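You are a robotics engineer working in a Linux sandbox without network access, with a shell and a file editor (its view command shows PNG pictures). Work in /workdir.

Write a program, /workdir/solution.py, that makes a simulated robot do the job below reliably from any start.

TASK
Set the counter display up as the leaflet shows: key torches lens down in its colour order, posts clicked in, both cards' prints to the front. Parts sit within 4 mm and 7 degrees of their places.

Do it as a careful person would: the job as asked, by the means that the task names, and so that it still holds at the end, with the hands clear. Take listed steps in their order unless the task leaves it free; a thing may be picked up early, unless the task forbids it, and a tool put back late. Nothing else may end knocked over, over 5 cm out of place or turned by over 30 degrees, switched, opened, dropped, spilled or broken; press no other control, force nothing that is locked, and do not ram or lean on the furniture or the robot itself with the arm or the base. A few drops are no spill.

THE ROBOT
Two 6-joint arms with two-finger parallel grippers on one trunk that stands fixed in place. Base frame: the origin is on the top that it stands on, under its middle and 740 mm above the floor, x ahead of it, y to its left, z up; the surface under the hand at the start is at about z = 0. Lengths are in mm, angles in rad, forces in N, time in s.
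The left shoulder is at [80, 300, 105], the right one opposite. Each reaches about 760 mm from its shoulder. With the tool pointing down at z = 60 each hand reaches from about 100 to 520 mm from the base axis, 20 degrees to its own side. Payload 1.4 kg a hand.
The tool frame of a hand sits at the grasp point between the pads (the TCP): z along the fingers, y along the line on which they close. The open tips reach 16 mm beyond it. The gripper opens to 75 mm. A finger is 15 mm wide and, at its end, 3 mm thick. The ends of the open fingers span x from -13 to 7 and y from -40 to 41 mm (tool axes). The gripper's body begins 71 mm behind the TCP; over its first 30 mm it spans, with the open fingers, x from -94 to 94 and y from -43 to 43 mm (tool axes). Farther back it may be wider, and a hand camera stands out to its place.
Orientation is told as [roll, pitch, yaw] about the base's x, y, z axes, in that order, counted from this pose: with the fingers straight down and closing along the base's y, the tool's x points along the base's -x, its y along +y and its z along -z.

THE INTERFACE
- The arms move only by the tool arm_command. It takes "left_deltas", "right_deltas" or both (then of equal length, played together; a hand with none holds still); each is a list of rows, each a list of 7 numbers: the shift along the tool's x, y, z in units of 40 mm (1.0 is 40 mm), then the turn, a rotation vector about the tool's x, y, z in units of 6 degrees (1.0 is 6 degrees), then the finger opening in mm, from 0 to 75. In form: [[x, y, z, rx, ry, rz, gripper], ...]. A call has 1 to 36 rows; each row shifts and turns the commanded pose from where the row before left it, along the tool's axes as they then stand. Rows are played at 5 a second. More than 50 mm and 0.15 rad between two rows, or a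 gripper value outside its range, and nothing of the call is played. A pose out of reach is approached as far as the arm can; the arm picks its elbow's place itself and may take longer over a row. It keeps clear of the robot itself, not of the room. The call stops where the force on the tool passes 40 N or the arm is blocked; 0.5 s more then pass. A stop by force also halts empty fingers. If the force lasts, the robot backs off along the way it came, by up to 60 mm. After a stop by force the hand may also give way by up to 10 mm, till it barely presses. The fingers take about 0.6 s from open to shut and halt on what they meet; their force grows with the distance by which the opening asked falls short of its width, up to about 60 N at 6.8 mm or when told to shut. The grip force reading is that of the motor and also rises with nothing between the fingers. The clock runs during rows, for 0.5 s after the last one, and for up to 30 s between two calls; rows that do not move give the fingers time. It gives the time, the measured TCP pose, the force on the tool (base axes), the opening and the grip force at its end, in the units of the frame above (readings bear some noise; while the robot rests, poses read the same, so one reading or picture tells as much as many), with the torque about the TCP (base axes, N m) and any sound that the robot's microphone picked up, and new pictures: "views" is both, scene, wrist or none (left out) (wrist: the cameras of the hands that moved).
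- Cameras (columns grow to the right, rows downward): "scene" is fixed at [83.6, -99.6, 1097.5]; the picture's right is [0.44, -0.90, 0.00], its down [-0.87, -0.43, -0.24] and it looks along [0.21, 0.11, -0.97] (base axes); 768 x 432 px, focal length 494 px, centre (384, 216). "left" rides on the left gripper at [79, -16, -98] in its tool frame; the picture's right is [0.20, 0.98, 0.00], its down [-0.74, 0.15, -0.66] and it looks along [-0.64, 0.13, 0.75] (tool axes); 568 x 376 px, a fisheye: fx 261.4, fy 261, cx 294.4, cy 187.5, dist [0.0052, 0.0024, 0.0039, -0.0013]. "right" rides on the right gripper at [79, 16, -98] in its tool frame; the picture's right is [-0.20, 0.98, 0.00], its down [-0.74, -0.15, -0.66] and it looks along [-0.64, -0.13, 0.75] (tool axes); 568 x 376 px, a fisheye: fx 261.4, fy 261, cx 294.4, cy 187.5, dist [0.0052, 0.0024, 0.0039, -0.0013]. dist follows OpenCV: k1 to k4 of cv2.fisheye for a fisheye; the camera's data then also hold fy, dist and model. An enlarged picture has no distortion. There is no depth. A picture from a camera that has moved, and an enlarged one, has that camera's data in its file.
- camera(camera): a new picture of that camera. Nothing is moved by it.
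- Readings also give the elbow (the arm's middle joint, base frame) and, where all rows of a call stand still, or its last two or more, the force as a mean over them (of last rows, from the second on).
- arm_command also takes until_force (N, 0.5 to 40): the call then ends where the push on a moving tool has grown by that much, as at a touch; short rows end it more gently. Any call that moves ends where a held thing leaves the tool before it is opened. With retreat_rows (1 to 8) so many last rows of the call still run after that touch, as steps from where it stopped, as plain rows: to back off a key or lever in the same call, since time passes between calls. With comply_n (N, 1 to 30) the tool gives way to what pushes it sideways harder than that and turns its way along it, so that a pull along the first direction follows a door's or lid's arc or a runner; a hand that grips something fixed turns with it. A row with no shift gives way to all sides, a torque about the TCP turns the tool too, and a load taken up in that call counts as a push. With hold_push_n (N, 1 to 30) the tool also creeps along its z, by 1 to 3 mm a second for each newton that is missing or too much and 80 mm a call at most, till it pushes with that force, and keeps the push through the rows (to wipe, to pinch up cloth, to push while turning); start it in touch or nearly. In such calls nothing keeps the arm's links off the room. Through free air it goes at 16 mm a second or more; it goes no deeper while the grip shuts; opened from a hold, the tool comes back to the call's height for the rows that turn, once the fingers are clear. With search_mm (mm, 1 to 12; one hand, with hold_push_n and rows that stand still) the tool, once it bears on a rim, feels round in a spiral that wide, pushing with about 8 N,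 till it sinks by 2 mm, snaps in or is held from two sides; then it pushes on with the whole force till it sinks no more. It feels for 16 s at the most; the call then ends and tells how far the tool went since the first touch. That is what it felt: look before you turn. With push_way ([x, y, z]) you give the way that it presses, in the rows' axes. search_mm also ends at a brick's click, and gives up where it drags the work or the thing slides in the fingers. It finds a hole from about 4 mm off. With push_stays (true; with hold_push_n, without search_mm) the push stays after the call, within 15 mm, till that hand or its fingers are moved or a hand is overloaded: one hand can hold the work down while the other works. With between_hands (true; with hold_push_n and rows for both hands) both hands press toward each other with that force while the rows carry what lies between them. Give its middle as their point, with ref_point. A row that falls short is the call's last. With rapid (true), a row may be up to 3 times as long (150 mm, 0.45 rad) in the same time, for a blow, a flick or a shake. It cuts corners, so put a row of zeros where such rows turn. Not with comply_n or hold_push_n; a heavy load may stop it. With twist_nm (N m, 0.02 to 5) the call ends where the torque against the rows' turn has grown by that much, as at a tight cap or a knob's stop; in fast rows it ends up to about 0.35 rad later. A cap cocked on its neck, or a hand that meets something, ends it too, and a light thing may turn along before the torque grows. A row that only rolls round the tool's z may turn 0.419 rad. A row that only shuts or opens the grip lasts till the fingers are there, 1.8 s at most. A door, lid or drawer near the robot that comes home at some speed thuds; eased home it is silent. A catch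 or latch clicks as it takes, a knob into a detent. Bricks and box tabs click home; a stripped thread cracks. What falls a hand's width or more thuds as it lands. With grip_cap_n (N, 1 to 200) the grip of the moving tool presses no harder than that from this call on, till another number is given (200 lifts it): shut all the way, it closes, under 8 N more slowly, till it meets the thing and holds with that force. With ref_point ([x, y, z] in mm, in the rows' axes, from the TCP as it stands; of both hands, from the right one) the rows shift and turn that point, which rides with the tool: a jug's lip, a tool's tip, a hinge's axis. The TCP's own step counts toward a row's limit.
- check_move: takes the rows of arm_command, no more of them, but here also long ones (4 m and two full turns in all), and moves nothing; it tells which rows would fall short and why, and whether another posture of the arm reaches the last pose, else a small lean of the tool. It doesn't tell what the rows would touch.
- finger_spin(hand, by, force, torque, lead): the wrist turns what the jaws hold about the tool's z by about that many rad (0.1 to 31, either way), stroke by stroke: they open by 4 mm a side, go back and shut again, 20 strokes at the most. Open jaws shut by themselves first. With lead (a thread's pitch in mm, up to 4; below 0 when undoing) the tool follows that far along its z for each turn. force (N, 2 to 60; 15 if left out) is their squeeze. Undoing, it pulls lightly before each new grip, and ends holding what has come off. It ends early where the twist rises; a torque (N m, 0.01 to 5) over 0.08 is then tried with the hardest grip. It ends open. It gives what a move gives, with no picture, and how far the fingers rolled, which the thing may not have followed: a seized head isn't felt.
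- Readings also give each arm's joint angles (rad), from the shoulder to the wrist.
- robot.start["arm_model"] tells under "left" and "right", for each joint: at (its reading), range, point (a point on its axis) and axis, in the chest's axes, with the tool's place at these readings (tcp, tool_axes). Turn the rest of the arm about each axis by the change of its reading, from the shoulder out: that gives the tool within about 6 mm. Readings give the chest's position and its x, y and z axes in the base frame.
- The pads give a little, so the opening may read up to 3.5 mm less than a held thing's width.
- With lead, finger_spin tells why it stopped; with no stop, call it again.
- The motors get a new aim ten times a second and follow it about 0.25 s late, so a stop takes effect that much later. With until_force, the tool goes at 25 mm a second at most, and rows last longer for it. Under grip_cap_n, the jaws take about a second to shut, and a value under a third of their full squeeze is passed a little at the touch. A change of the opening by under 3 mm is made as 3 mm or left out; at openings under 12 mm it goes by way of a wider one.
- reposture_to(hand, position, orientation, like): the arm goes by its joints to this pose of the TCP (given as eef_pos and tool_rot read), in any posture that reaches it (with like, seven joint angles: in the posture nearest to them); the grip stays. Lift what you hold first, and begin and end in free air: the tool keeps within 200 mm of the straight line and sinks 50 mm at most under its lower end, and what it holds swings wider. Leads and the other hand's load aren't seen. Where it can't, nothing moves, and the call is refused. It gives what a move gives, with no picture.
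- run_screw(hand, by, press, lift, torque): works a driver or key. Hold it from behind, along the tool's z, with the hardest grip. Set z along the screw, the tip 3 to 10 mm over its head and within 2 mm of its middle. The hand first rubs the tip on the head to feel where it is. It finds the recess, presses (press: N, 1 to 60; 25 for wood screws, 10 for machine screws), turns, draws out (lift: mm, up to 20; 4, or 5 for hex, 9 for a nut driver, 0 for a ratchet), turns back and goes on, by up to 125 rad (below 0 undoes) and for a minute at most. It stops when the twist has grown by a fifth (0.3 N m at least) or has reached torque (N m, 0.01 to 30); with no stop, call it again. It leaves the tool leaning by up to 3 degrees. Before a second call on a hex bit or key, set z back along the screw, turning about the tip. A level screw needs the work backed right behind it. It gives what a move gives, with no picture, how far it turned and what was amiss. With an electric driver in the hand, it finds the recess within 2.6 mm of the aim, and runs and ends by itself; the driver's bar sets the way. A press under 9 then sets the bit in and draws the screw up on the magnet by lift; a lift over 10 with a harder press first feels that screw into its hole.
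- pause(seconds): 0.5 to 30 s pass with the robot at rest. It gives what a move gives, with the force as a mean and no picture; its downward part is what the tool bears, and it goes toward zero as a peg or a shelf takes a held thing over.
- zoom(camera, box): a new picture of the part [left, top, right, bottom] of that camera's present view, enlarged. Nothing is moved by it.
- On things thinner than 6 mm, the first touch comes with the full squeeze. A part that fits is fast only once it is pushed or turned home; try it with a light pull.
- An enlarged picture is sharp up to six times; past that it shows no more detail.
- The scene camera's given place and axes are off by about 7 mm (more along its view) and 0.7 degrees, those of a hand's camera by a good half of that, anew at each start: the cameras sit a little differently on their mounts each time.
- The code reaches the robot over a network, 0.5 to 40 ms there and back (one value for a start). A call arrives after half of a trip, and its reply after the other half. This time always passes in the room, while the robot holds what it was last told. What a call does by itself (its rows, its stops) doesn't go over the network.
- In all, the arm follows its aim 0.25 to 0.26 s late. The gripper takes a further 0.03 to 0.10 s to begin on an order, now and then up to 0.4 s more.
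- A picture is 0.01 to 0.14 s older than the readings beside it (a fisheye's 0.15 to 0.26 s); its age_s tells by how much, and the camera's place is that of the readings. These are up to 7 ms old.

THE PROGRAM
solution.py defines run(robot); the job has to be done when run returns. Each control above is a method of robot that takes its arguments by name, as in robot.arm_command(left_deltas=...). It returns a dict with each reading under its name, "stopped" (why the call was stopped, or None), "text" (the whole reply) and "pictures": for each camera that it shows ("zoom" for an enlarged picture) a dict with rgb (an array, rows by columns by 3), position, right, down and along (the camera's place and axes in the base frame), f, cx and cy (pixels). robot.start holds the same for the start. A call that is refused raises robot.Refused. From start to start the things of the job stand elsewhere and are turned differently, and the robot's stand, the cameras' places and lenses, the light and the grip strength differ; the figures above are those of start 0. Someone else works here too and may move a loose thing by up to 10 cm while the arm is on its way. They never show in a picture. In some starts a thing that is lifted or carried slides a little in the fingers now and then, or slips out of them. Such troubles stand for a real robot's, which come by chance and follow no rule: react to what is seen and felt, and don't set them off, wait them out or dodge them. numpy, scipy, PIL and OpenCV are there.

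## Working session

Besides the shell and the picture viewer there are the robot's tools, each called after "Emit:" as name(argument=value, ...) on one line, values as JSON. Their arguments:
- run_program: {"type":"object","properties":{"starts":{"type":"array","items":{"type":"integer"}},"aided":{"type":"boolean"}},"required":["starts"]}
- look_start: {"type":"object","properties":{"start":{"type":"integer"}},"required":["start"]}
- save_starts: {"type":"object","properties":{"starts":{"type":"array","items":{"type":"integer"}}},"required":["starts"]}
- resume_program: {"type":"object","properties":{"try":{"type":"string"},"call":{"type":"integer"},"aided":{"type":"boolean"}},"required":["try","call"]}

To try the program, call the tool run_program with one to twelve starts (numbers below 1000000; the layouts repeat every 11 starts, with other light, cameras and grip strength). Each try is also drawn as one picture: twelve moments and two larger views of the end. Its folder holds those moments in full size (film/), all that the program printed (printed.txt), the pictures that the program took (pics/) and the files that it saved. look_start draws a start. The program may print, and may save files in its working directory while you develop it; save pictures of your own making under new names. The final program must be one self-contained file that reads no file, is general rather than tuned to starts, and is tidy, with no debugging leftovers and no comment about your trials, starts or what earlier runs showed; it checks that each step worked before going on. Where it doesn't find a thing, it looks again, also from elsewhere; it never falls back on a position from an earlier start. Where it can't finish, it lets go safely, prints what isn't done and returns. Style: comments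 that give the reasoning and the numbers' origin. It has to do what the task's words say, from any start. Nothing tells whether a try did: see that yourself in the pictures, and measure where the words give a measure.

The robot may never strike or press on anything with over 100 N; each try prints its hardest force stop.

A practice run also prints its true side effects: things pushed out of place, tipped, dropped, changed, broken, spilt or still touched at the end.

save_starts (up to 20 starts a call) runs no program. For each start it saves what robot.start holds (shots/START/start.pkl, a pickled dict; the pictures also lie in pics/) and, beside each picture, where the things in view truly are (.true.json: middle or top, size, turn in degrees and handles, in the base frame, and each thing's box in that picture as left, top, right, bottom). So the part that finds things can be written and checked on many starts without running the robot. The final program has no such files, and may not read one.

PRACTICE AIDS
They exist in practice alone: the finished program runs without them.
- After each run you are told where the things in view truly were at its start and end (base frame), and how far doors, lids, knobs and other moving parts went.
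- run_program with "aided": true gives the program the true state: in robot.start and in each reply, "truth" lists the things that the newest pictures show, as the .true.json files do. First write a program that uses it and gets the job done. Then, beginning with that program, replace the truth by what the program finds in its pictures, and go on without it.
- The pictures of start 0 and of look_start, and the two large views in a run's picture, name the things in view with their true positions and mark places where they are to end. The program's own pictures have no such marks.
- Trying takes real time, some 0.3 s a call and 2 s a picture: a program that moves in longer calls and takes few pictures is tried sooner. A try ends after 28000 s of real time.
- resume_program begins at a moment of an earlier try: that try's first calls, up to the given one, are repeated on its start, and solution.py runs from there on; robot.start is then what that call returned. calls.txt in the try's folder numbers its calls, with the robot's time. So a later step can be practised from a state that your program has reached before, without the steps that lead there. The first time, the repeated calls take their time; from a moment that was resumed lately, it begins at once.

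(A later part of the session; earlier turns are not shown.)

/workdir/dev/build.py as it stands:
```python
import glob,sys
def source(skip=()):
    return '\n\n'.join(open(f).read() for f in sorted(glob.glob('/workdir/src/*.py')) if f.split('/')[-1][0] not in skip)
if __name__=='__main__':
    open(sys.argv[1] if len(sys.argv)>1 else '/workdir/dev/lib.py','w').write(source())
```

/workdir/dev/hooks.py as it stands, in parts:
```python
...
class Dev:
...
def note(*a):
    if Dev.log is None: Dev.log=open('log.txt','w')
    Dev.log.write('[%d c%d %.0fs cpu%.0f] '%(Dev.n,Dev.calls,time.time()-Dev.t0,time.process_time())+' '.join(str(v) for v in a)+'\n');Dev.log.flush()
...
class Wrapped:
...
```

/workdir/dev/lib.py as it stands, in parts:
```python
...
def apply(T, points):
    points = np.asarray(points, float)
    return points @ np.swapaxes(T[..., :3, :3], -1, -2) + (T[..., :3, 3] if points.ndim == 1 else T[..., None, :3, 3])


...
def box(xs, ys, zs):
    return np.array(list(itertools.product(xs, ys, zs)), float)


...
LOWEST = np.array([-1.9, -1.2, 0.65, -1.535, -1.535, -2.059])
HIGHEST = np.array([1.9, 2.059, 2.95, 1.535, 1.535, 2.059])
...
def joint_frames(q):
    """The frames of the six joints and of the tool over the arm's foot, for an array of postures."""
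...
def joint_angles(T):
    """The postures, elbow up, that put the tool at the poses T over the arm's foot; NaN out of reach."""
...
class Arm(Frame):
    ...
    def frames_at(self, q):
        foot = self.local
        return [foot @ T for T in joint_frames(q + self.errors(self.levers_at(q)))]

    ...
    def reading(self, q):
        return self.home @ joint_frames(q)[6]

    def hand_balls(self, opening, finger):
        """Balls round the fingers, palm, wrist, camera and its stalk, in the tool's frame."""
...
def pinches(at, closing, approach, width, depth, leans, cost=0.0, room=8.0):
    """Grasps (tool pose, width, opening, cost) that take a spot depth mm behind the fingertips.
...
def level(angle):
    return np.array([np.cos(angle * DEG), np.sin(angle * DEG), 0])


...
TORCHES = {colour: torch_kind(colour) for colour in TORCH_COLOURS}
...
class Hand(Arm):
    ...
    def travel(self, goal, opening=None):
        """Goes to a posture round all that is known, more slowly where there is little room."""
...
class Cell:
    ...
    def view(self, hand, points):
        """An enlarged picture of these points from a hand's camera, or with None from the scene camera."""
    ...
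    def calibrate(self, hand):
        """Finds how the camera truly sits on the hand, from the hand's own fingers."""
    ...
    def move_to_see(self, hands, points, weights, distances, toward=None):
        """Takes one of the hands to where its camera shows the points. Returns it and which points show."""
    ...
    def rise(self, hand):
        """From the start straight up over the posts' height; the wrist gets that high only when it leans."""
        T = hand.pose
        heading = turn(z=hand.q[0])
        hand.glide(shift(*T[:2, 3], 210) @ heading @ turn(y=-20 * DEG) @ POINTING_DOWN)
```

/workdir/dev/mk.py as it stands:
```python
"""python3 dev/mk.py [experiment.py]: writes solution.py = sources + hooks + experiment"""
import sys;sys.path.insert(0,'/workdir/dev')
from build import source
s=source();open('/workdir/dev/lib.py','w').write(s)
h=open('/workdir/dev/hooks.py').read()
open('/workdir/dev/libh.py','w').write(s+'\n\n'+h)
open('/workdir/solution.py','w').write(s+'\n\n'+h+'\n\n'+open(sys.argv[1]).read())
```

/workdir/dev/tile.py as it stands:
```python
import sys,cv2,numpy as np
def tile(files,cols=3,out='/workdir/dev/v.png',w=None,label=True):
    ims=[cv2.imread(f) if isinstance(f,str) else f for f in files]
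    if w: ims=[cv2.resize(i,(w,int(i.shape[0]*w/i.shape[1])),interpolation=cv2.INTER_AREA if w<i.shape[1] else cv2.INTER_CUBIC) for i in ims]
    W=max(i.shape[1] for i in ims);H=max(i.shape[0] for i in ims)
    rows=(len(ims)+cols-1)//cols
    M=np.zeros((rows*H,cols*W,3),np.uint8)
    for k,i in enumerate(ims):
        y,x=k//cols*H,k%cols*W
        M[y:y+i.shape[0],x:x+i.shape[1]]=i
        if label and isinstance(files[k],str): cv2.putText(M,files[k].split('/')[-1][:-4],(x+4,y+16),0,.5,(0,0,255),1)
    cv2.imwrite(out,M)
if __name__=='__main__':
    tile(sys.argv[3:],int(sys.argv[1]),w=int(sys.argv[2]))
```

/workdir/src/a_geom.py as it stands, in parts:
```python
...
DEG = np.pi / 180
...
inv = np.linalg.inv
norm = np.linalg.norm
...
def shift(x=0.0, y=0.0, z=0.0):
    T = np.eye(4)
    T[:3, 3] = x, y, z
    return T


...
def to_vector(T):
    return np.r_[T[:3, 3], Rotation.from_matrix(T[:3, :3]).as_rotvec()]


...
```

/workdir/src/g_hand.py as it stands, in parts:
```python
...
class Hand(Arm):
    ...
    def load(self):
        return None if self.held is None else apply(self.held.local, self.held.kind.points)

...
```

View /workdir/runs/009_start2/film.png

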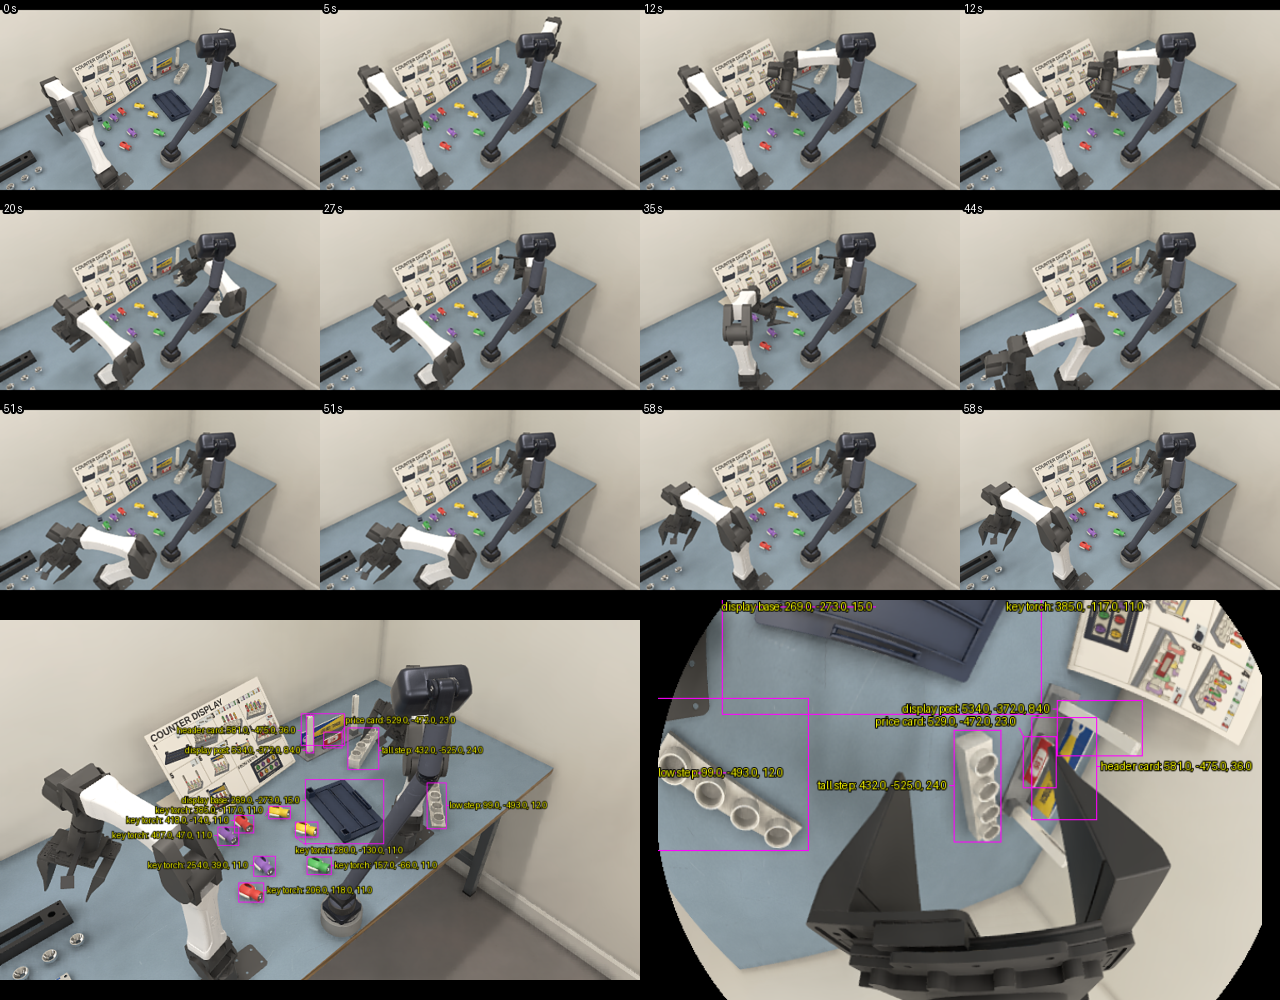

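```bash
cd /workdir; python3 dev/tile.py 4 400 runs/009_start2/pics/0{10,12,15,17,20,22,25,27,30,33,35,38}_zoom.png
```

```text
(no output)
```

View /workdir/dev/v.png

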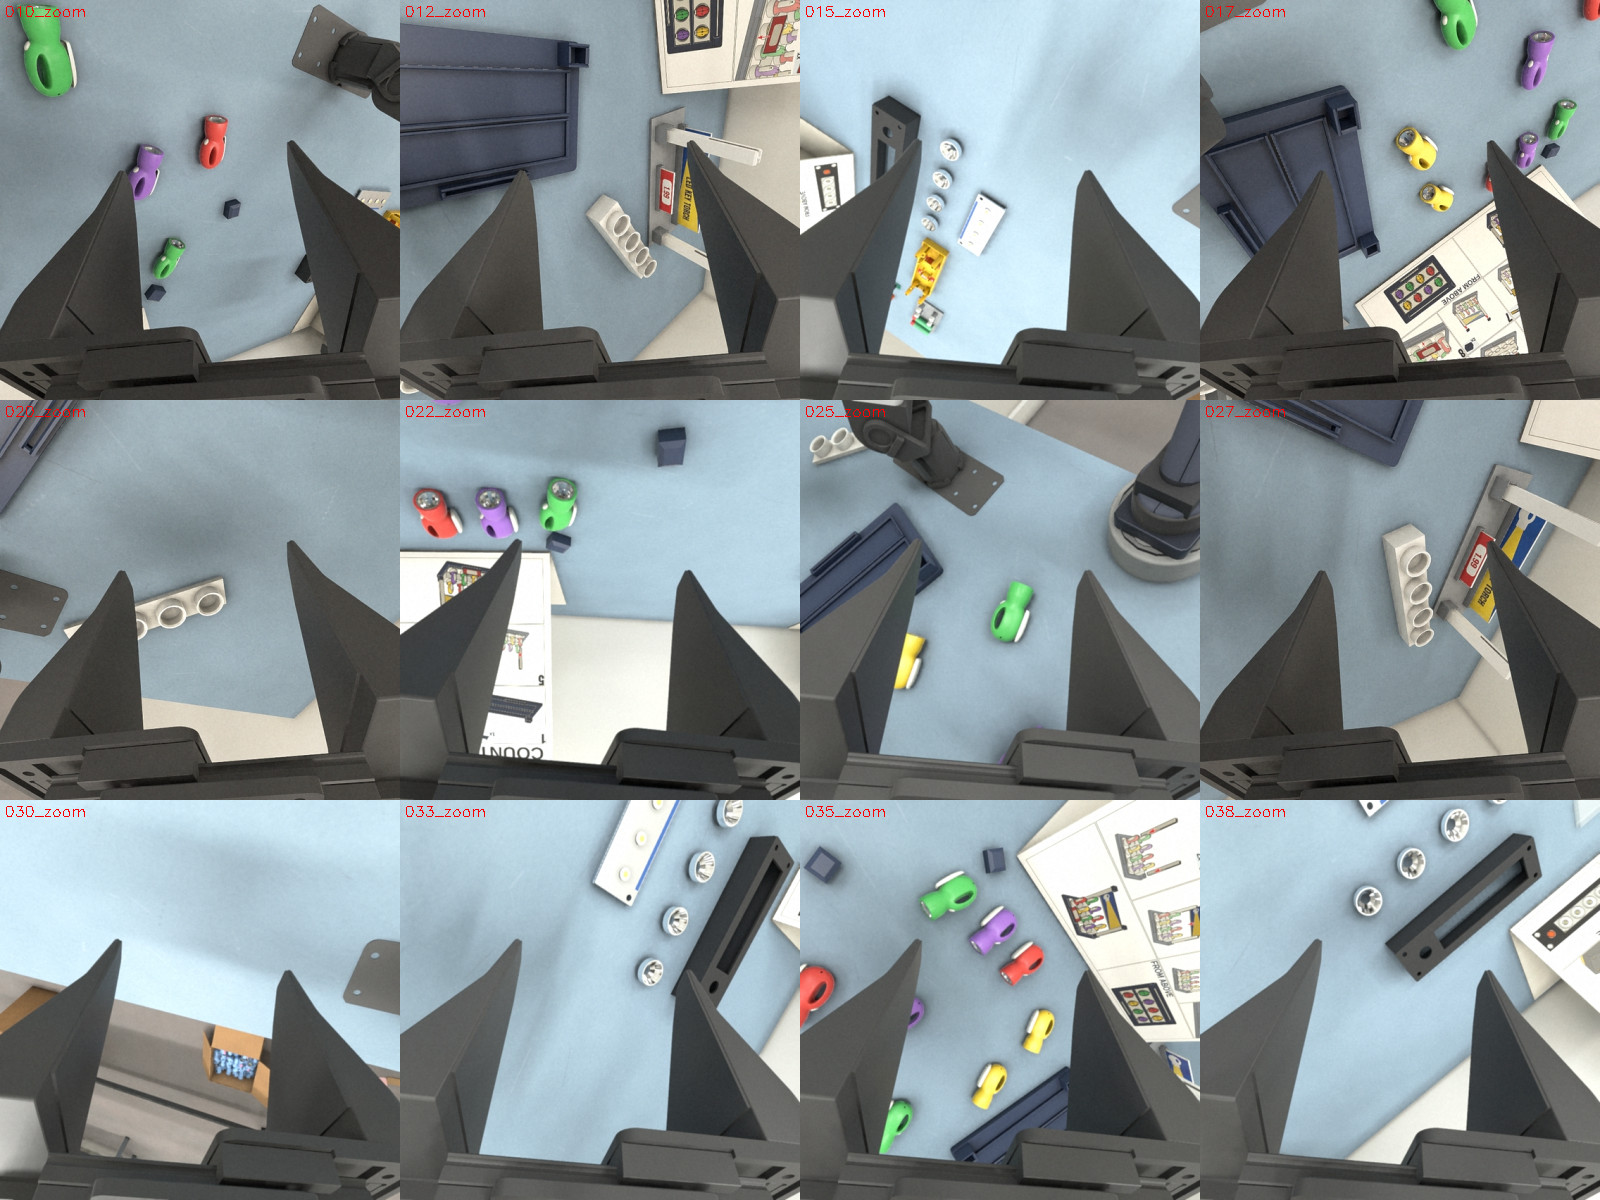

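```bash
cd /workdir; ls shots/0 shots/0/pics; python3 - <<'E'
import json,glob,pickle
for f in glob.glob('shots/0/pics/*scene*.true.json'):
    d=json.load(open(f))
    for t in (d if isinstance(d,list) else d.get('things',d)): print(t)
s=pickle.load(open('runs/009_start2/snap/003.pkl','rb'));print(len(s['truth']),s['truth'][:2])
E
cat dev/h1.py
```

```text
shots/0:
pics
start.pkl

shots/0/pics:
000_left.json
000_left.png
000_left.true.json
000_right.json
000_right.png
000_right.true.json
000_scene.json
000_scene.png
000_scene.true.json
{'name': 'display base', 'centre': [355.0, -84.0, 15.0], 'size': [232.0, 144.0, 30.0], 'yaw': 93.0, 'tilt': 0, 'foot_top_z': [0.0, 30.0], 'box': [370, 178, 488, 274]}
{'name': 'low step', 'centre': [602.0, -240.0, 12.0], 'size': [192.0, 40.0, 23.0], 'yaw': 94.0, 'tilt': 0, 'foot_top_z': [0.0, 23.0], 'box': [493, 140, 576, 185]}
{'name': 'key torch', 'centre': [373.0, 182.0, 11.0], 'size': [26.0, 37.0, 63.0], 'yaw': 66.0, 'tilt': 93, 'foot_top_z': [-8.0, 31.0], 'box': [316, 156, 341, 181]}
{'name': 'key torch', 'centre': [186.0, 28.0, 11.0], 'size': [26.0, 37.0, 63.0], 'yaw': 61.0, 'tilt': 93, 'foot_top_z': [-8.0, 31.0], 'box': [337, 256, 363, 283]}
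{'name': 'key torch', 'centre': [480.0, 201.0, 11.0], 'size': [26.0, 37.0, 63.0], 'yaw': 98.0, 'tilt': 93, 'foot_top_z': [-8.0, 31.0], 'box': [336, 113, 352, 140]}
{'name': 'key torch', 'centre': [259.0, 244.0, 11.0], 'size': [26.0, 37.0, 63.0], 'yaw': 87.0, 'tilt': 93, 'foot_top_z': [-8.0, 31.0], 'box': [271, 185, 292, 213]}
{'name': 'tall step', 'centre': [206.0, -347.0, 24.0], 'size': [192.0, 40.0, 47.0], 'yaw': -81.0, 'tilt': 0, 'foot_top_z': [0.0, 47.0], 'box': [464, 316, 522, 347]}
{'name': 'key torch', 'centre': [262.0, 103.0, 11.0], 'size': [26.0, 37.0, 63.0], 'yaw': 89.0, 'tilt': 93, 'foot_top_z': [-8.0, 31.0], 'box': [327, 211, 346, 239]}
{'name': 'key torch', 'centre': [394.0, 289.0, 11.0], 'size': [26.0, 37.0, 63.0], 'yaw': 69.0, 'tilt': 93, 'foot_top_z': [-8.0, 31.0], 'box': [281, 129, 305, 154]}
{'name': 'key torch', 'centre': [233.0, 332.0, 11.0], 'size': [26.0, 37.0, 63.0], 'yaw': 88.0, 'tilt': 93, 'foot_top_z': [-8.0, 31.0], 'box': [232, 179, 253, 206]}
{'name': 'key torch', 'centre': [408.0, 95.0, 11.0], 'size': [26.0, 37.0, 63.0], 'yaw': 95.0, 'tilt': 93, 'foot_top_z': [-8.0, 31.0], 'box': [361, 158, 378, 186]}
{'name': 'post cap', 'centre': [479.0, -34.0, 8.0], 'size': [24.0, 20.0, 16.0], 'yaw': -23.0, 'tilt': 0, 'foot_top_z': [0.0, 16.0], 'box': [426, 163, 439, 177]}
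{'name': 'post cap', 'centre': [181.0, 134.0, 8.0], 'size': [24.0, 20.0, 16.0], 'yaw': -72.0, 'tilt': 0, 'foot_top_z': [0.0, 16.0], 'box': [301, 244, 314, 256]}
{'name': 'header card', 'centre': [466.0, -356.0, 36.0], 'size': [193.0, 3.0, 60.0], 'yaw': -82.0, 'tilt': 0, 'foot_top_z': [6.0, 66.0], 'box': [523, 215, 612, 248]}
{'name': 'price card', 'centre': [415.0, -363.0, 23.0], 'size': [80.0, 3.0, 34.0], 'yaw': -82.0, 'tilt': 0, 'foot_top_z': [6.0, 40.0]}
{'name': 'display post', 'centre': [401.0, -264.0, 84.0], 'size': [18.0, 14.0, 155.0], 'yaw': -82.0, 'tilt': 0, 'foot_top_z': [6.0, 161.0]}
16 [{'name': 'display base', 'centre': [269.0, -273.0, 15.0], 'size': [232.0, 144.0, 30.0], 'yaw': -12.0, 'tilt': 0, 'foot_top_z': [0.0, 30.0]}, {'name': 'low step', 'centre': [99.0, -493.0, 12.0], 'size': [192.0, 40.0, 23.0], 'yaw': -46.0, 'tilt': 0, 'foot_top_z': [0.0, 23.0]}]
from lib import *
import par
np.set_printoptions(precision=2,suppress=True,linewidth=200)
B=Belief();A={s:Arm(B,s,shift(60,y)) for s,y in(('left',300),('right',-300))}
for s,a in A.items(): a.camera=Frame(B,par.CAM[s],spread(4,4,.5,.5),a)
K=TORCHES['red'];L,R=A['left'],A['right']
rng=np.random.default_rng(0)
N=60000
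H=np.tile(np.eye(4),(N,1,1));H[:,:3,:3]=Rotation.random(N,random_state=1).as_matrix();H[:,:3,3]=rng.uniform((180,-150,70),(450,150,200),(N,3))
pole=[block((-60,40),(-50,50),(0,1000),50)]
for lean1 in(0,12,24,36):
  g1=pinches((0,0,8),level(15+90),-level(15),24.8,7.5,(lean1,))
  g1=[g for g in g1 if g[0][2,0]<0][0][0]
  for lean2 in(15,25,35):
   for crank in(True,False):
    g2=[g for g in pinches((0,0,42),X,-Z,22,10,(lean2,)) if (g[0][1,0]<0)==crank][0][0]
    ob=Obstacles(placed(g1,L.hand_blocks(25)),-1e3);b=R.hand_balls(36,R.FINE)
    gap=ob.clearance(apply(g2,b[:,:3])[None],b[:,3])[0]
    ob=Obstacles(K.blocks,-1e3);b=L.hand_balls(25,R.FINE);own=ob.clearance(apply(g1,b[:,:3])[None],b[:,3])[0]
    q1,q2=L.posture(H@g1),R.posture(H@g2);lw=np.minimum(leeway(q1),leeway(q2))
    out='';n=0
    for i in np.argsort(-lw)[:40]:
        if lw[i]<.1: break
        ob=Obstacles(pole+L.blocks(q1[i],25)[20:],0);c=R.clearance(q2[i][None],ob,36)[0];c2=L.clearance(q1[i][None],Obstacles(pole),25)[0]
        if min(c,c2)>20:
            out=f'{lw[i]:.2f} {c:.0f} {c2:.0f} at {H[i,:3,3].round()} tail {H[i,:3,2]} {q1[i]} {q2[i]}';break
    print(lean1,lean2,crank,'gap %.1f own %.1f'%(gap,own),(lw>.15).sum(),out)
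```

```bash
cd /workdir; python3 dev/tile.py 3 512 shots/{0,1,2,3,4,5,6,7,8,9,10}/pics/000_scene.png; cat runs/009_start2/pics/039_zoom.json; echo; cat runs/009_start2/pics/010_zoom.json
```

```text
{"position": [-479.6, 509.6, 1025.6], "right": [-0.6796, -0.7336, 0.0], "down": [-0.4919, 0.4557, -0.7419], "along": [0.5443, -0.5042, -0.6705], "f": 2034.7, "cx": -84.0, "cy": 185.1, "age_s": 0.053}
{"position": [123.6, -107.1, 289.7], "right": [-0.316, 0.7991, 0.5115], "down": [0.8681, 0.0261, 0.4957], "along": [0.3828, 0.6007, -0.7019], "f": 426.5, "cx": 284.9, "cy": 285.1, "age_s": 0.221}
```

View /workdir/dev/v.png

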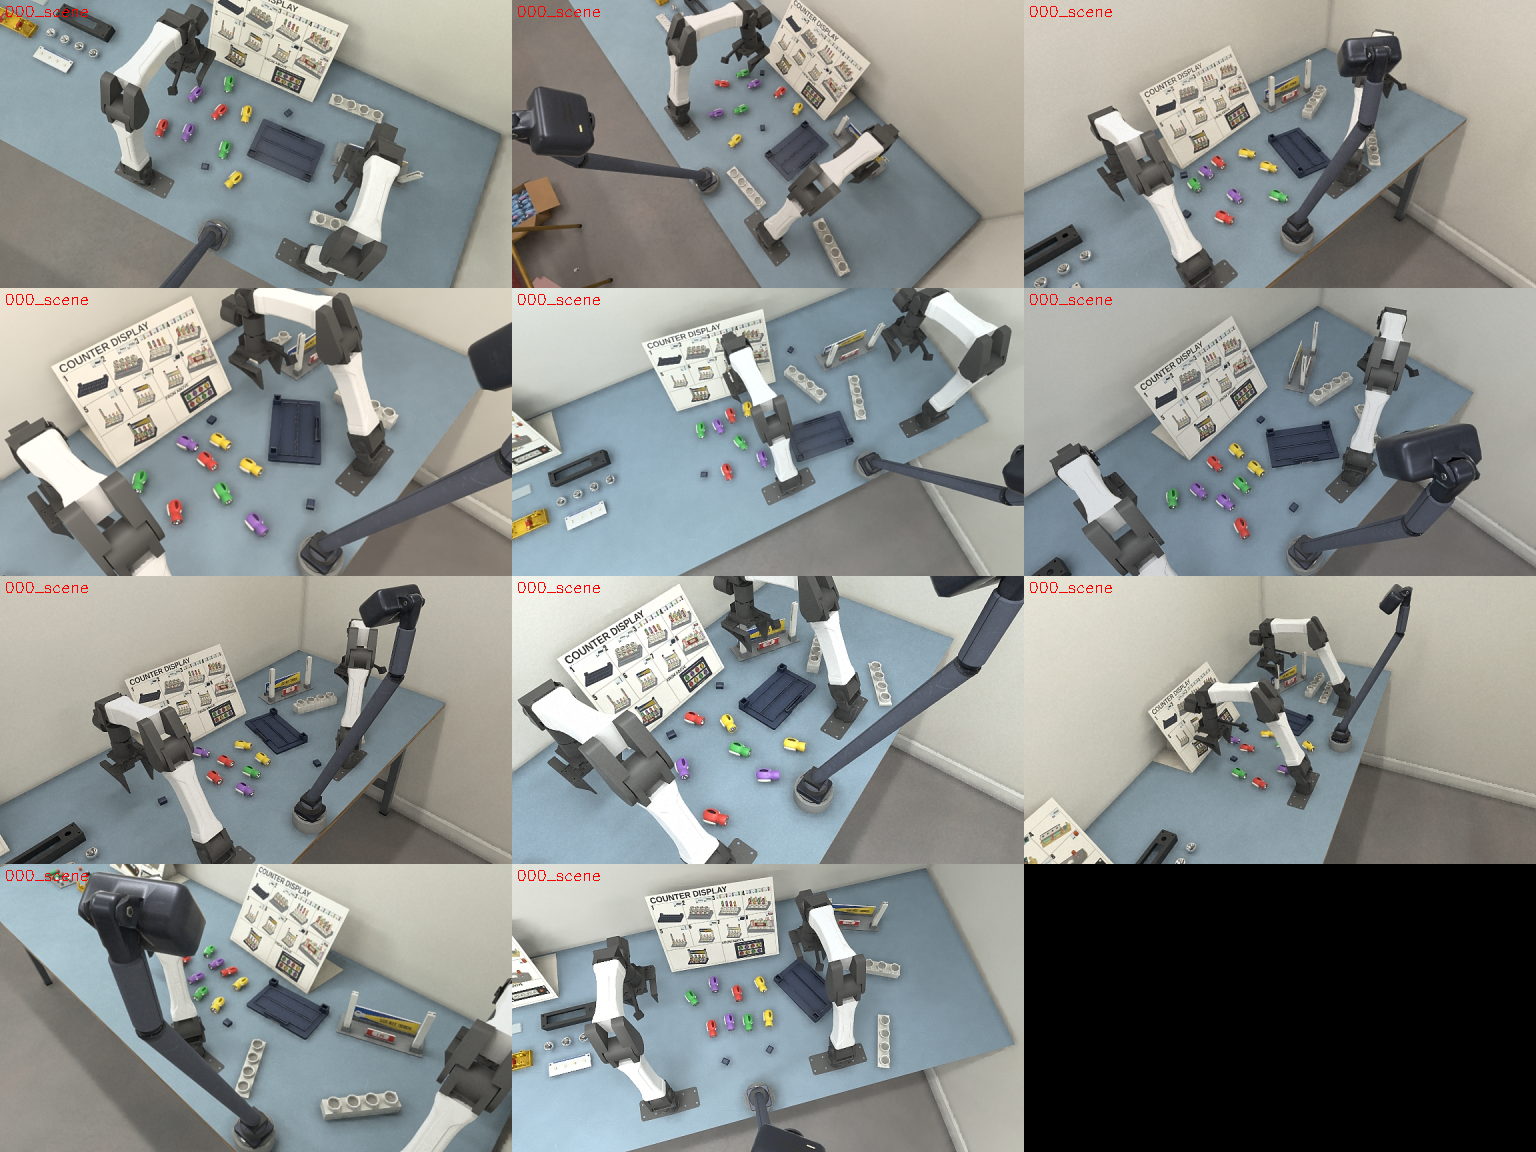

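```bash
cd /workdir; python3 - <<'E'
import sys;sys.path.insert(0,'dev')
from lib import *
np.set_printoptions(precision=2,suppress=True)
for q in ([0,-.75,2,1.2,0,0],[0,-.9,2.1,1.2,0,0],[0,-.7,1.8,1.3,0,0],[0,-.6,1.6,1.45,0,0],[0,-.8,1.8,1.4,0,0]):
    F=joint_frames(np.array(q));print(q,'elbow',F[2][:3,3],'wrist',F[3][:3,3],'tcp',F[6][:3,3],'z',F[6][:3,2],'cam',apply(F[6],(79,0,-98)))
E
cat > dev/x_survey.py <<'E'
def run(robot):
    c=Cell(Wrapped(robot));Dev.cell=c
    for h in c.hands.values():
        c.rise(h);note('cal',c.calibrate(h))
        h.travel(np.array([0.5 if h is c.left else 0,-.75,1.9,1.3,0,0]))
    for y in(-480,-160,160,480):
        for x in(170,470): c.view(None,box((x-190,x+190),(y-190,y+190),[0,100 if x<300 else 250]))
    pts=box(np.arange(50,620,50),np.arange(-650,700,50),[10]);w=np.ones(len(pts))
    for i in range(5):
        try: h,shows=c.move_to_see([c.left,c.right],pts,w,(280,400));w[shows]*=.1
        except Trouble as e: note(e);continue
        c.view(h,apply(h.camera.pose,box((-1,1),(-1,1),[.8])));note(h.side,h.q,Dev.picture['f'],Dev.picture['cx'],Dev.picture['cy'])
E
python3 dev/mk.py dev/x_survey.py
```

```text
[0, -0.75, 2, 1.2, 0, 0] elbow [-159.95    0.    298.17] wrist [ 53.63   0.   432.36] tcp [172.99   0.   219.21] z [ 0.64  0.   -0.77] cam [ 49.64   0.   244.31]
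[0, -0.9, 2.1, 1.2, 0, 0] elbow [-186.8     0.    269.11] wrist [ 19.81   0.   413.81] tcp [149.68   0.   206.89] z [ 0.68  0.   -0.74] cam [ 25.23   0.   225.79]
[0, -0.7, 1.8, 1.3, 0, 0] elbow [-150.07    0.    306.92] wrist [ 41.06   0.   471.52] tcp [170.93   0.   264.61] z [ 0.68  0.   -0.74] cam [ 46.48   0.   283.51]
[0, -0.6, 1.6, 1.45, 0, 0] elbow [-129.07    0.    322.89] wrist [ 44.68   0.   505.75] tcp [164.04   0.   292.6 ] z [ 0.64  0.   -0.77] cam [ 40.69   0.   317.7 ]
[0, -0.8, 1.8, 1.4, 0, 0] elbow [-169.38    0.    288.93] wrist [  4.36   0.   471.79] tcp [134.23   0.   264.88] z [ 0.68  0.   -0.74] cam [  9.78   0.   283.78]
```

Emit:
run_program(starts=[10,3,9,1], aided=true)

```text
start 10: the program ran to its end; ended at 23 s after 25 calls; force stops 0; side effects: none; picture: runs/010_start10/film.png
truly, at the start (base frame, mm): display base middle [340.0, -273.0, 15.0], turned 27.0 degrees; low step middle [80.0, -477.0, 12.0], turned 159.0 degrees; key torch middle [389.0, -13.0, 11.0], turned 79.0 degrees; key torch middle [265.0, -100.0, 11.0], turned 69.0 degrees; key torch middle [413.0, 156.0, 11.0], turned 100.0 degrees; key torch middle [287.0, 39.0, 11.0], turned 77.0 degrees; tall step middle [355.0, -537.0, 24.0], turned -116.0 degrees; key torch middle [269.0, -25.0, 11.0], turned 73.0 degrees; key torch middle [447.0, 64.0, 11.0], turned 77.0 degrees; key torch middle [280.0, 107.0, 11.0], turned 77.0 degrees; key torch middle [401.0, -106.0, 11.0], turned 89.0 degrees; post cap middle [151.0, 85.0, 8.0], turned 50.0 degrees; post cap middle [153.0, -76.0, 8.0], turned 133.0 degrees; header card middle [610.0, -525.0, 36.0], turned -109.0 degrees; price card middle [561.0, -508.0, 23.0], turned -109.0 degrees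; display post middle [529.0, -603.0, 84.0], turned -109.0 degrees
truly, at the end (base frame, mm): display base middle [340.0, -273.0, 15.0], turned 27.0 degrees; low step middle [80.0, -477.0, 12.0], turned 159.0 degrees; key torch middle [389.0, -13.0, 11.0], turned 79.0 degrees; key torch middle [265.0, -100.0, 11.0], turned 69.0 degrees; key torch middle [413.0, 156.0, 11.0], turned 100.0 degrees; key torch middle [287.0, 39.0, 11.0], turned 77.0 degrees; tall step middle [355.0, -537.0, 24.0], turned -116.0 degrees; key torch middle [269.0, -25.0, 11.0], turned 73.0 degrees; key torch middle [447.0, 64.0, 11.0], turned 77.0 degrees; key torch middle [280.0, 107.0, 11.0], turned 77.0 degrees; key torch middle [401.0, -106.0, 11.0], turned 89.0 degrees; post cap middle [151.0, 85.0, 8.0], turned 50.0 degrees; post cap middle [153.0, -76.0, 8.0], turned 133.0 degrees; header card middle [610.0, -525.0, 36.0], turned -109.0 degrees; price card middle [561.0, -508.0, 23.0], turned -109.0 degrees; display post middle [593.0, -414.0, 84.0], turned -109.0 degrees

start 3: the program ran to its end; ended at 25 s after 26 calls; force stops 0; side effects: none; picture: runs/010_start3/film.png
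truly, at the start (base frame, mm): display base middle [278.0, -273.0, 15.0], turned -54.0 degrees; low step middle [569.0, -508.0, 12.0], turned 91.0 degrees; key torch middle [384.0, -24.0, 11.0], turned 74.0 degrees; key torch middle [284.0, -87.0, 11.0], turned 84.0 degrees; key torch middle [469.0, 136.0, 11.0], turned 32.0 degrees; key torch middle [164.0, 26.0, 11.0], turned 69.0 degrees; tall step middle [171.0, -471.0, 24.0], turned -178.0 degrees; key torch middle [283.0, 18.0, 11.0], turned 61.0 degrees; key torch middle [469.0, -29.0, 11.0], turned 89.0 degrees; key torch middle [335.0, 132.0, 11.0], turned 47.0 degrees; key torch middle [406.0, -95.0, 11.0], turned 84.0 degrees; post cap middle [100.0, -105.0, 8.0], turned 120.0 degrees; post cap middle [483.0, -137.0, 8.0], turned -82.0 degrees; header card middle [463.0, -568.0, 36.0], turned -94.0 degrees; price card middle [411.0, -564.0, 23.0], turned -94.0 degrees; display post middle [418.0, -465.0, 84.0], turned -94.0 degrees
truly, at the end (base frame, mm): display base middle [278.0, -273.0, 15.0], turned -54.0 degrees; low step middle [569.0, -508.0, 12.0], turned 91.0 degrees; key torch middle [384.0, -24.0, 11.0], turned 74.0 degrees; key torch middle [284.0, -87.0, 11.0], turned 84.0 degrees; key torch middle [469.0, 136.0, 11.0], turned 32.0 degrees; key torch middle [164.0, 26.0, 11.0], turned 69.0 degrees; tall step middle [171.0, -471.0, 24.0], turned -178.0 degrees; key torch middle [283.0, 18.0, 11.0], turned 61.0 degrees; key torch middle [469.0, -29.0, 11.0], turned 89.0 degrees; key torch middle [335.0, 132.0, 11.0], turned 47.0 degrees; key torch middle [406.0, -95.0, 11.0], turned 84.0 degrees; post cap middle [100.0, -105.0, 8.0], turned 120.0 degrees; post cap middle [483.0,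 -137.0, 8.0], turned -82.0 degrees; header card middle [463.0, -568.0, 36.0], turned -94.0 degrees; price card middle [411.0, -564.0, 23.0], turned -94.0 degrees; display post middle [418.0, -465.0, 84.0], turned -94.0 degrees

start 9: the program ran to its end; ended at 28 s after 26 calls; force stops 0; side effects: none; picture: runs/010_start9/film.png
truly, at the start (base frame, mm): display base middle [385.0, 217.0, 15.0], turned -85.0 degrees; low step middle [140.0, 146.0, 12.0], turned -152.0 degrees; key torch middle [380.0, 482.0, 11.0], turned 66.0 degrees; key torch middle [240.0, 392.0, 11.0], turned 104.0 degrees; key torch middle [409.0, 624.0, 11.0], turned 107.0 degrees; key torch middle [277.0, 543.0, 11.0], turned 80.0 degrees; tall step middle [239.0, -143.0, 24.0], turned -40.0 degrees; key torch middle [238.0, 472.0, 11.0], turned 96.0 degrees; key torch middle [380.0, 548.0, 11.0], turned 79.0 degrees; key torch middle [309.0, 652.0, 11.0], turned 91.0 degrees; key torch middle [363.0, 409.0, 11.0], turned 86.0 degrees; post cap middle [209.0, 313.0, 8.0], turned 92.0 degrees; post cap middle [220.0, 607.0, 8.0], turned 128.0 degrees; header card middle [521.0, -47.0, 36.0], turned -70.0 degrees; price card middle [472.0, -65.0, 23.0], turned -70.0 degrees; display post middle [437.0, 29.0, 84.0], turned -70.0 degrees
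truly, at the end (base frame, mm): display base middle [385.0, 217.0, 15.0], turned -85.0 degrees; low step middle [140.0, 146.0, 12.0], turned -152.0 degrees; key torch middle [380.0, 482.0, 11.0], turned 66.0 degrees; key torch middle [240.0, 392.0, 11.0], turned 104.0 degrees; key torch middle [409.0, 624.0, 11.0], turned 107.0 degrees; key torch middle [277.0, 543.0, 11.0], turned 80.0 degrees; tall step middle [239.0, -143.0, 24.0], turned -40.0 degrees; key torch middle [238.0, 472.0, 11.0], turned 96.0 degrees; key torch middle [380.0, 548.0, 11.0], turned 79.0 degrees; key torch middle [309.0, 652.0, 11.0], turned 91.0 degrees; key torch middle [363.0, 409.0, 11.0], turned 86.0 degrees; post cap middle [209.0, 313.0, 8.0], turned 92.0 degrees; post cap middle [220.0, 607.0, 8.0], turned 128.0 degrees; header card middle [521.0, -47.0, 36.0], turned -70.0 degrees; price card middle [472.0, -65.0, 23.0], turned -70.0 degrees; display post middle [437.0, 29.0, 84.0], turned -70.0 degrees

start 1: the program crashed; ended at 3 s after 4 calls; force stops 0; side effects: none; picture: runs/010_start1/film.png
truly, at the start (base frame, mm): display base middle [362.0, -108.0, 15.0], turned 4.0 degrees; low step middle [107.0, -107.0, 12.0], turned -86.0 degrees; key torch middle [478.0, 150.0, 11.0], turned 90.0 degrees; key torch middle [186.0, 78.0, 11.0], turned 93.0 degrees; key torch middle [406.0, 331.0, 11.0], turned 71.0 degrees; key torch middle [195.0, 231.0, 11.0], turned 60.0 degrees; tall step middle [220.0, -460.0, 24.0], turned -103.0 degrees; key torch middle [290.0, 183.0, 11.0], turned 69.0 degrees; key torch middle [414.0, 254.0, 11.0], turned 75.0 degrees; key torch middle [299.0, 342.0, 11.0], turned 35.0 degrees; key torch middle [485.0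, 37.0, 11.0], turned 107.0 degrees; post cap middle [480.0, 284.0, 8.0], turned 47.0 degrees; post cap middle [311.0, 57.0, 8.0], turned -121.0 degrees; header card middle [586.0, -257.0, 36.0], turned -92.0 degrees; price card middle [534.0, -256.0, 23.0], turned -92.0 degrees; display post middle [537.0, -156.0, 84.0], turned -92.0 degrees
truly, at the end (base frame, mm): display base middle [362.0, -108.0, 15.0], turned 4.0 degrees; low step middle [107.0, -107.0, 12.0], turned -86.0 degrees; key torch middle [478.0, 150.0, 11.0], turned 90.0 degrees; key torch middle [186.0, 78.0, 11.0], turned 93.0 degrees; key torch middle [406.0, 331.0, 11.0], turned 71.0 degrees; key torch middle [195.0, 231.0, 11.0], turned 60.0 degrees; tall step middle [220.0, -460.0, 24.0], turned -103.0 degrees; key torch middle [290.0, 183.0, 11.0], turned 69.0 degrees; key torch middle [414.0, 254.0, 11.0], turned 75.0 degrees; key torch middle [299.0, 342.0, 11.0], turned 35.0 degrees; key torch middle [485.0, 37.0, 11.0], turned 107.0 degrees; post cap middle [480.0, 284.0, 8.0], turned 47.0 degrees; post cap middle [311.0, 57.0, 8.0], turned -121.0 degrees; header card middle [586.0, -257.0, 36.0], turned -92.0 degrees; price card middle [534.0, -256.0, 23.0], turned -92.0 degrees; display post middle [537.0, -156.0, 84.0], turned -92.0 degrees
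Traceback (most recent call last):
  File "solution.py", line 1308, in run
    h.travel(np.array([0.5 if h is c.left else 0,-.75,1.9,1.3,0,0]))
    ~~~~~~~~^^^^^^^^^^^^^^^^^^^^^^^^^^^^^^^^^^^^^^^^^^^^^^^^^^^^^^^^
  File "solution.py", line 1096, in travel
    self.command(straight(self.aim, poses[0], 20) + poses[1:], None if self.held else opening)
    ~~~~~~~~~~~~^^^^^^^^^^^^^^^^^^^^^^^^^^^^^^^^^^^^^^^^^^^^^^^^^^^^^^^^^^^^^^^^^^^^^^^^^^^^^^
  File "solution.py", line 991, in command
    reply = self.cell.call("arm_command", **{self.side + "_deltas": rows}, **options)
  File "solution.py", line 1128, in call
    reply = getattr(self.robot, control)(**arguments)
  File "solution.py", line 1263, in f
    Dev.calls+=1;r=getattr(s.r,name)(**k);Dev.truth=r.get('truth') or Dev.truth
                   ~~~~~~~~~~~~~~~~~^^^^^
Refused: 75.1 is not a number from 0 to 75
```

```bash
cd /workdir; cat runs/010_start10/log.txt; ls runs/010_start10/pics | tr '\n' ' '; python3 dev/tile.py 4 400 $(ls runs/010_start10/pics/*zoom.png | tail -n +3)
```

```text
[1 c3 3s cpu1]   fit left ['finger', 'finger'] match 0.77 surprise 2 n 629 moved 5.8/0.3 5.6/0.3
[1 c3 3s cpu1] cal True
[2 c7 7s cpu1]   fit right ['finger', 'finger'] match 0.72 surprise 0 n 809 moved 1.8/0.2 1.9/0.2
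[2 c7 7s cpu1] cal True
[11 c18 15s cpu1] right [ 0.86  0.04  1.58  1.34  0.52 -0.29] 319.6 284.7 285.0
[12 c20 18s cpu2] right [ 0.27 -0.78  2.41  0.92  0.15 -0.66] 319.6 284.7 285.0
[13 c22 20s cpu2] left [ 0.53 -0.69  1.94  1.42 -0.33  1.06] 319.6 284.7 285.0
[13 c23 22s cpu2]   >> arm_command None ["right hand out of reach, approached as far as the arm can: row 8 (row 8: the arm would meet the robot's body; short by 16.0 mm and 0.122 rad)"]
[13 c23 22s cpu2] the right arm stopped short: out of reach
[14 c25 23s cpu2] right [ 0.07 -0.76  2.47  1.14 -0.61 -1.16] 319.6 284.7 285.0
000_left.json 000_left.png 000_right.json 000_right.png 000_scene.json 000_scene.png 003_zoom.json 003_zoom.png 008_zoom.json 008_zoom.png 010_zoom.json 010_zoom.png 011_zoom.json 011_zoom.png 012_zoom.json 012_zoom.png 014_zoom.json 014_zoom.png 015_zoom.json 015_zoom.png 016_zoom.json 016_zoom.png 017_zoom.json 017_zoom.png 018_zoom.json 018_zoom.png 020_zoom.json 020_zoom.png 023_zoom.json 023_zoom.png 025_zoom.json 025_zoom.png 029_zoom.json 029_zoom.png 
```

View /workdir/dev/v.png

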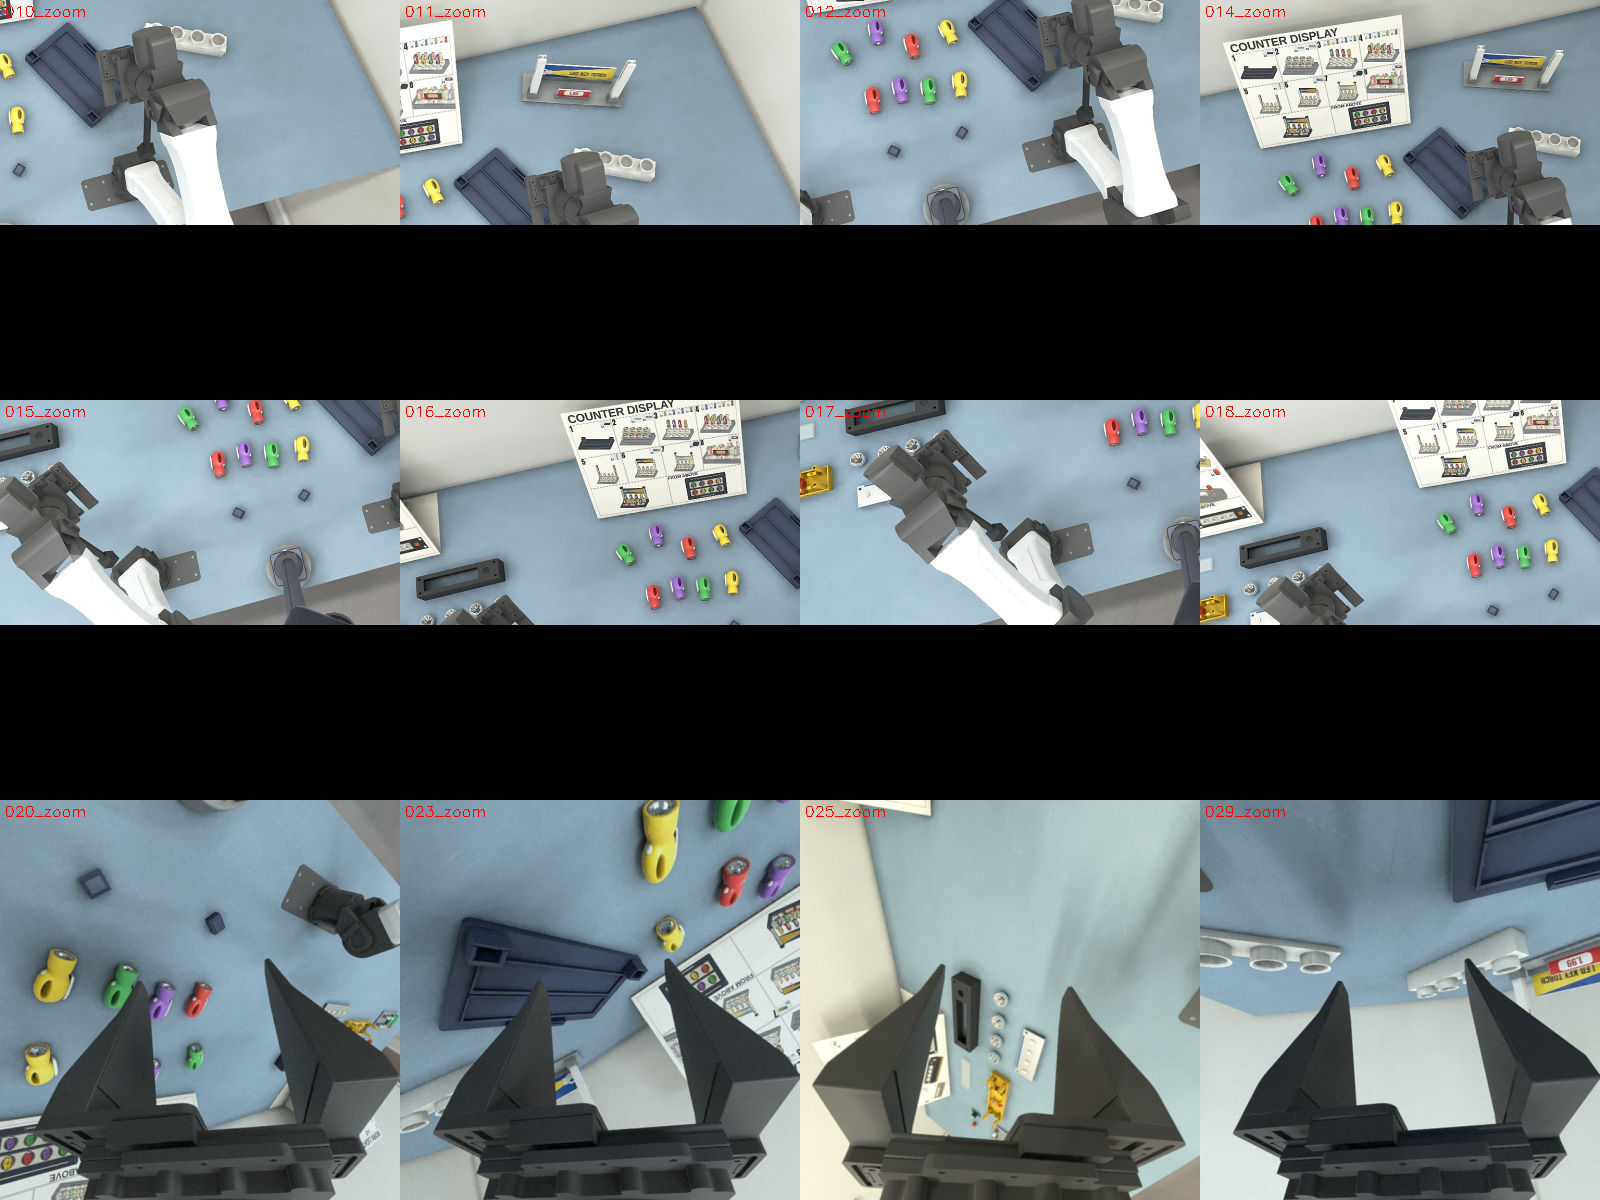

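```bash
cd /workdir; cat > dev/x_self.py <<'E'
def run(robot):
    c=Cell(Wrapped(robot));Dev.cell=c
    for h in c.hands.values():
        c.rise(h)
        h.travel(np.array([0.5 if h is c.left else 0,-.45,1.9,1.1,0,0]),75)
    def rows(h,qs,g=75):
        P=[h.aim]+[h.reading(q) for q in qs]
        return [[*map(float,d[:3]/40),*map(float,d[3:]/(6*DEG)),g] for d in (to_vector(inv(a)@b) for a,b in zip(P,P[1:]))]
    rng=np.random.default_rng(1);out=[];h=c.right;t0=time.time()
    while len(out)<500 and time.time()-t0<420:
        q=rng.uniform(LOWEST,HIGHEST);q[0]=rng.uniform(-1,1.9)
        F=h.frames_at(q);b=h.hand_balls(75,h.COARSE);p=apply(F[6],b[:,:3])
        if p[:,2].min()<15: continue
        own=(norm(p[:,:2]-h.home[:2,3],axis=1)-b[:,3]).min();pole=(norm(p[:,:2],axis=1)-b[:,3]).min()
        if not(20<own<130 or 10<pole<130): continue
        qs=np.linspace(h.q,q,13)[1:]
        try: r=robot.check_move(right_deltas=rows(h,qs))
        except robot.Refused as e: note(e);continue
        out.append((qs,r['text']))
    pickle.dump(out,open('self.pkl','wb'))
    K=TORCHES['red']
    for lean1,lean2,ql in((24,25,[-0.63,-0.28,2.38,0.49,-1.1,-1.23]),):
        g1=[g for g in pinches((0,0,8),level(15+90),-level(15),24.8,7.5,(lean1,)) if g[0][2,0]<0][0][0]
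        g2=[g for g in pinches((0,0,42),X,-Z,22,10,(lean2,)) if (g[0][1,0]<0)][0][0]
        ql=np.array(ql);H=c.left.reading(ql)@inv(g1)
        for d in(40,25,15,8,4,0,-4,-8):
            qr=joint_angles(inv(h.home)@H@g2@shift(-.34*d,0,-.94*d))
            r=robot.check_move(left_deltas=rows(c.left,np.linspace(c.left.q,ql,13)[1:],25),right_deltas=rows(h,np.linspace(h.q,qr,13)[1:],36))
            note(d,qr,r['text'])
E
python3 dev/mk.py dev/x_self.py
```

```text
(no output)
```

Emit:
run_program(starts=[0], aided=true)

```text
start 0: the program ran to its end; ended at 22 s after 512 calls; force stops 0; side effects: none; picture: runs/011_start0/film.png
truly, at the start (base frame, mm): display base middle [355.0, -84.0, 15.0], turned 93.0 degrees; low step middle [602.0, -240.0, 12.0], turned 94.0 degrees; key torch middle [373.0, 182.0, 11.0], turned 66.0 degrees; key torch middle [186.0, 28.0, 11.0], turned 61.0 degrees; key torch middle [480.0, 201.0, 11.0], turned 98.0 degrees; key torch middle [259.0, 244.0, 11.0], turned 87.0 degrees; tall step middle [206.0, -347.0, 24.0], turned -81.0 degrees; key torch middle [262.0, 103.0, 11.0], turned 89.0 degrees; key torch middle [394.0, 289.0, 11.0], turned 69.0 degrees; key torch middle [233.0, 332.0, 11.0], turned 88.0 degrees; key torch middle [408.0, 95.0, 11.0], turned 95.0 degrees; post cap middle [479.0, -34.0, 8.0], turned -23.0 degrees; post cap middle [181.0, 134.0, 8.0], turned -72.0 degrees; header card middle [466.0, -356.0, 36.0], turned -82.0 degrees; price card middle [415.0, -363.0, 23.0], turned -82.0 degrees; display post middle [401.0, -264.0, 84.0], turned -82.0 degrees
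truly, at the end (base frame, mm): display base middle [355.0, -84.0, 15.0], turned 93.0 degrees; low step middle [602.0, -240.0, 12.0], turned 94.0 degrees; key torch middle [373.0, 182.0, 11.0], turned 66.0 degrees; key torch middle [186.0, 28.0, 11.0], turned 61.0 degrees; key torch middle [480.0, 201.0, 11.0], turned 98.0 degrees; key torch middle [259.0, 244.0, 11.0], turned 87.0 degrees; tall step middle [206.0, -347.0, 24.0], turned -81.0 degrees; key torch middle [262.0, 103.0, 11.0], turned 89.0 degrees; key torch middle [394.0, 289.0, 11.0], turned 69.0 degrees; key torch middle [233.0, 332.0, 11.0], turned 88.0 degrees; key torch middle [408.0, 95.0, 11.0], turned 95.0 degrees; post cap middle [479.0, -34.0, 8.0], turned -23.0 degrees; post cap middle [181.0, 134.0, 8.0], turned -72.0 degrees; header card middle [466.0, -356.0, 36.0], turned -82.0 degrees; price card middle [415.0, -363.0, 23.0], turned -82.0 degrees; display post middle [401.0, -264.0, 84.0], turned -82.0 degrees
```

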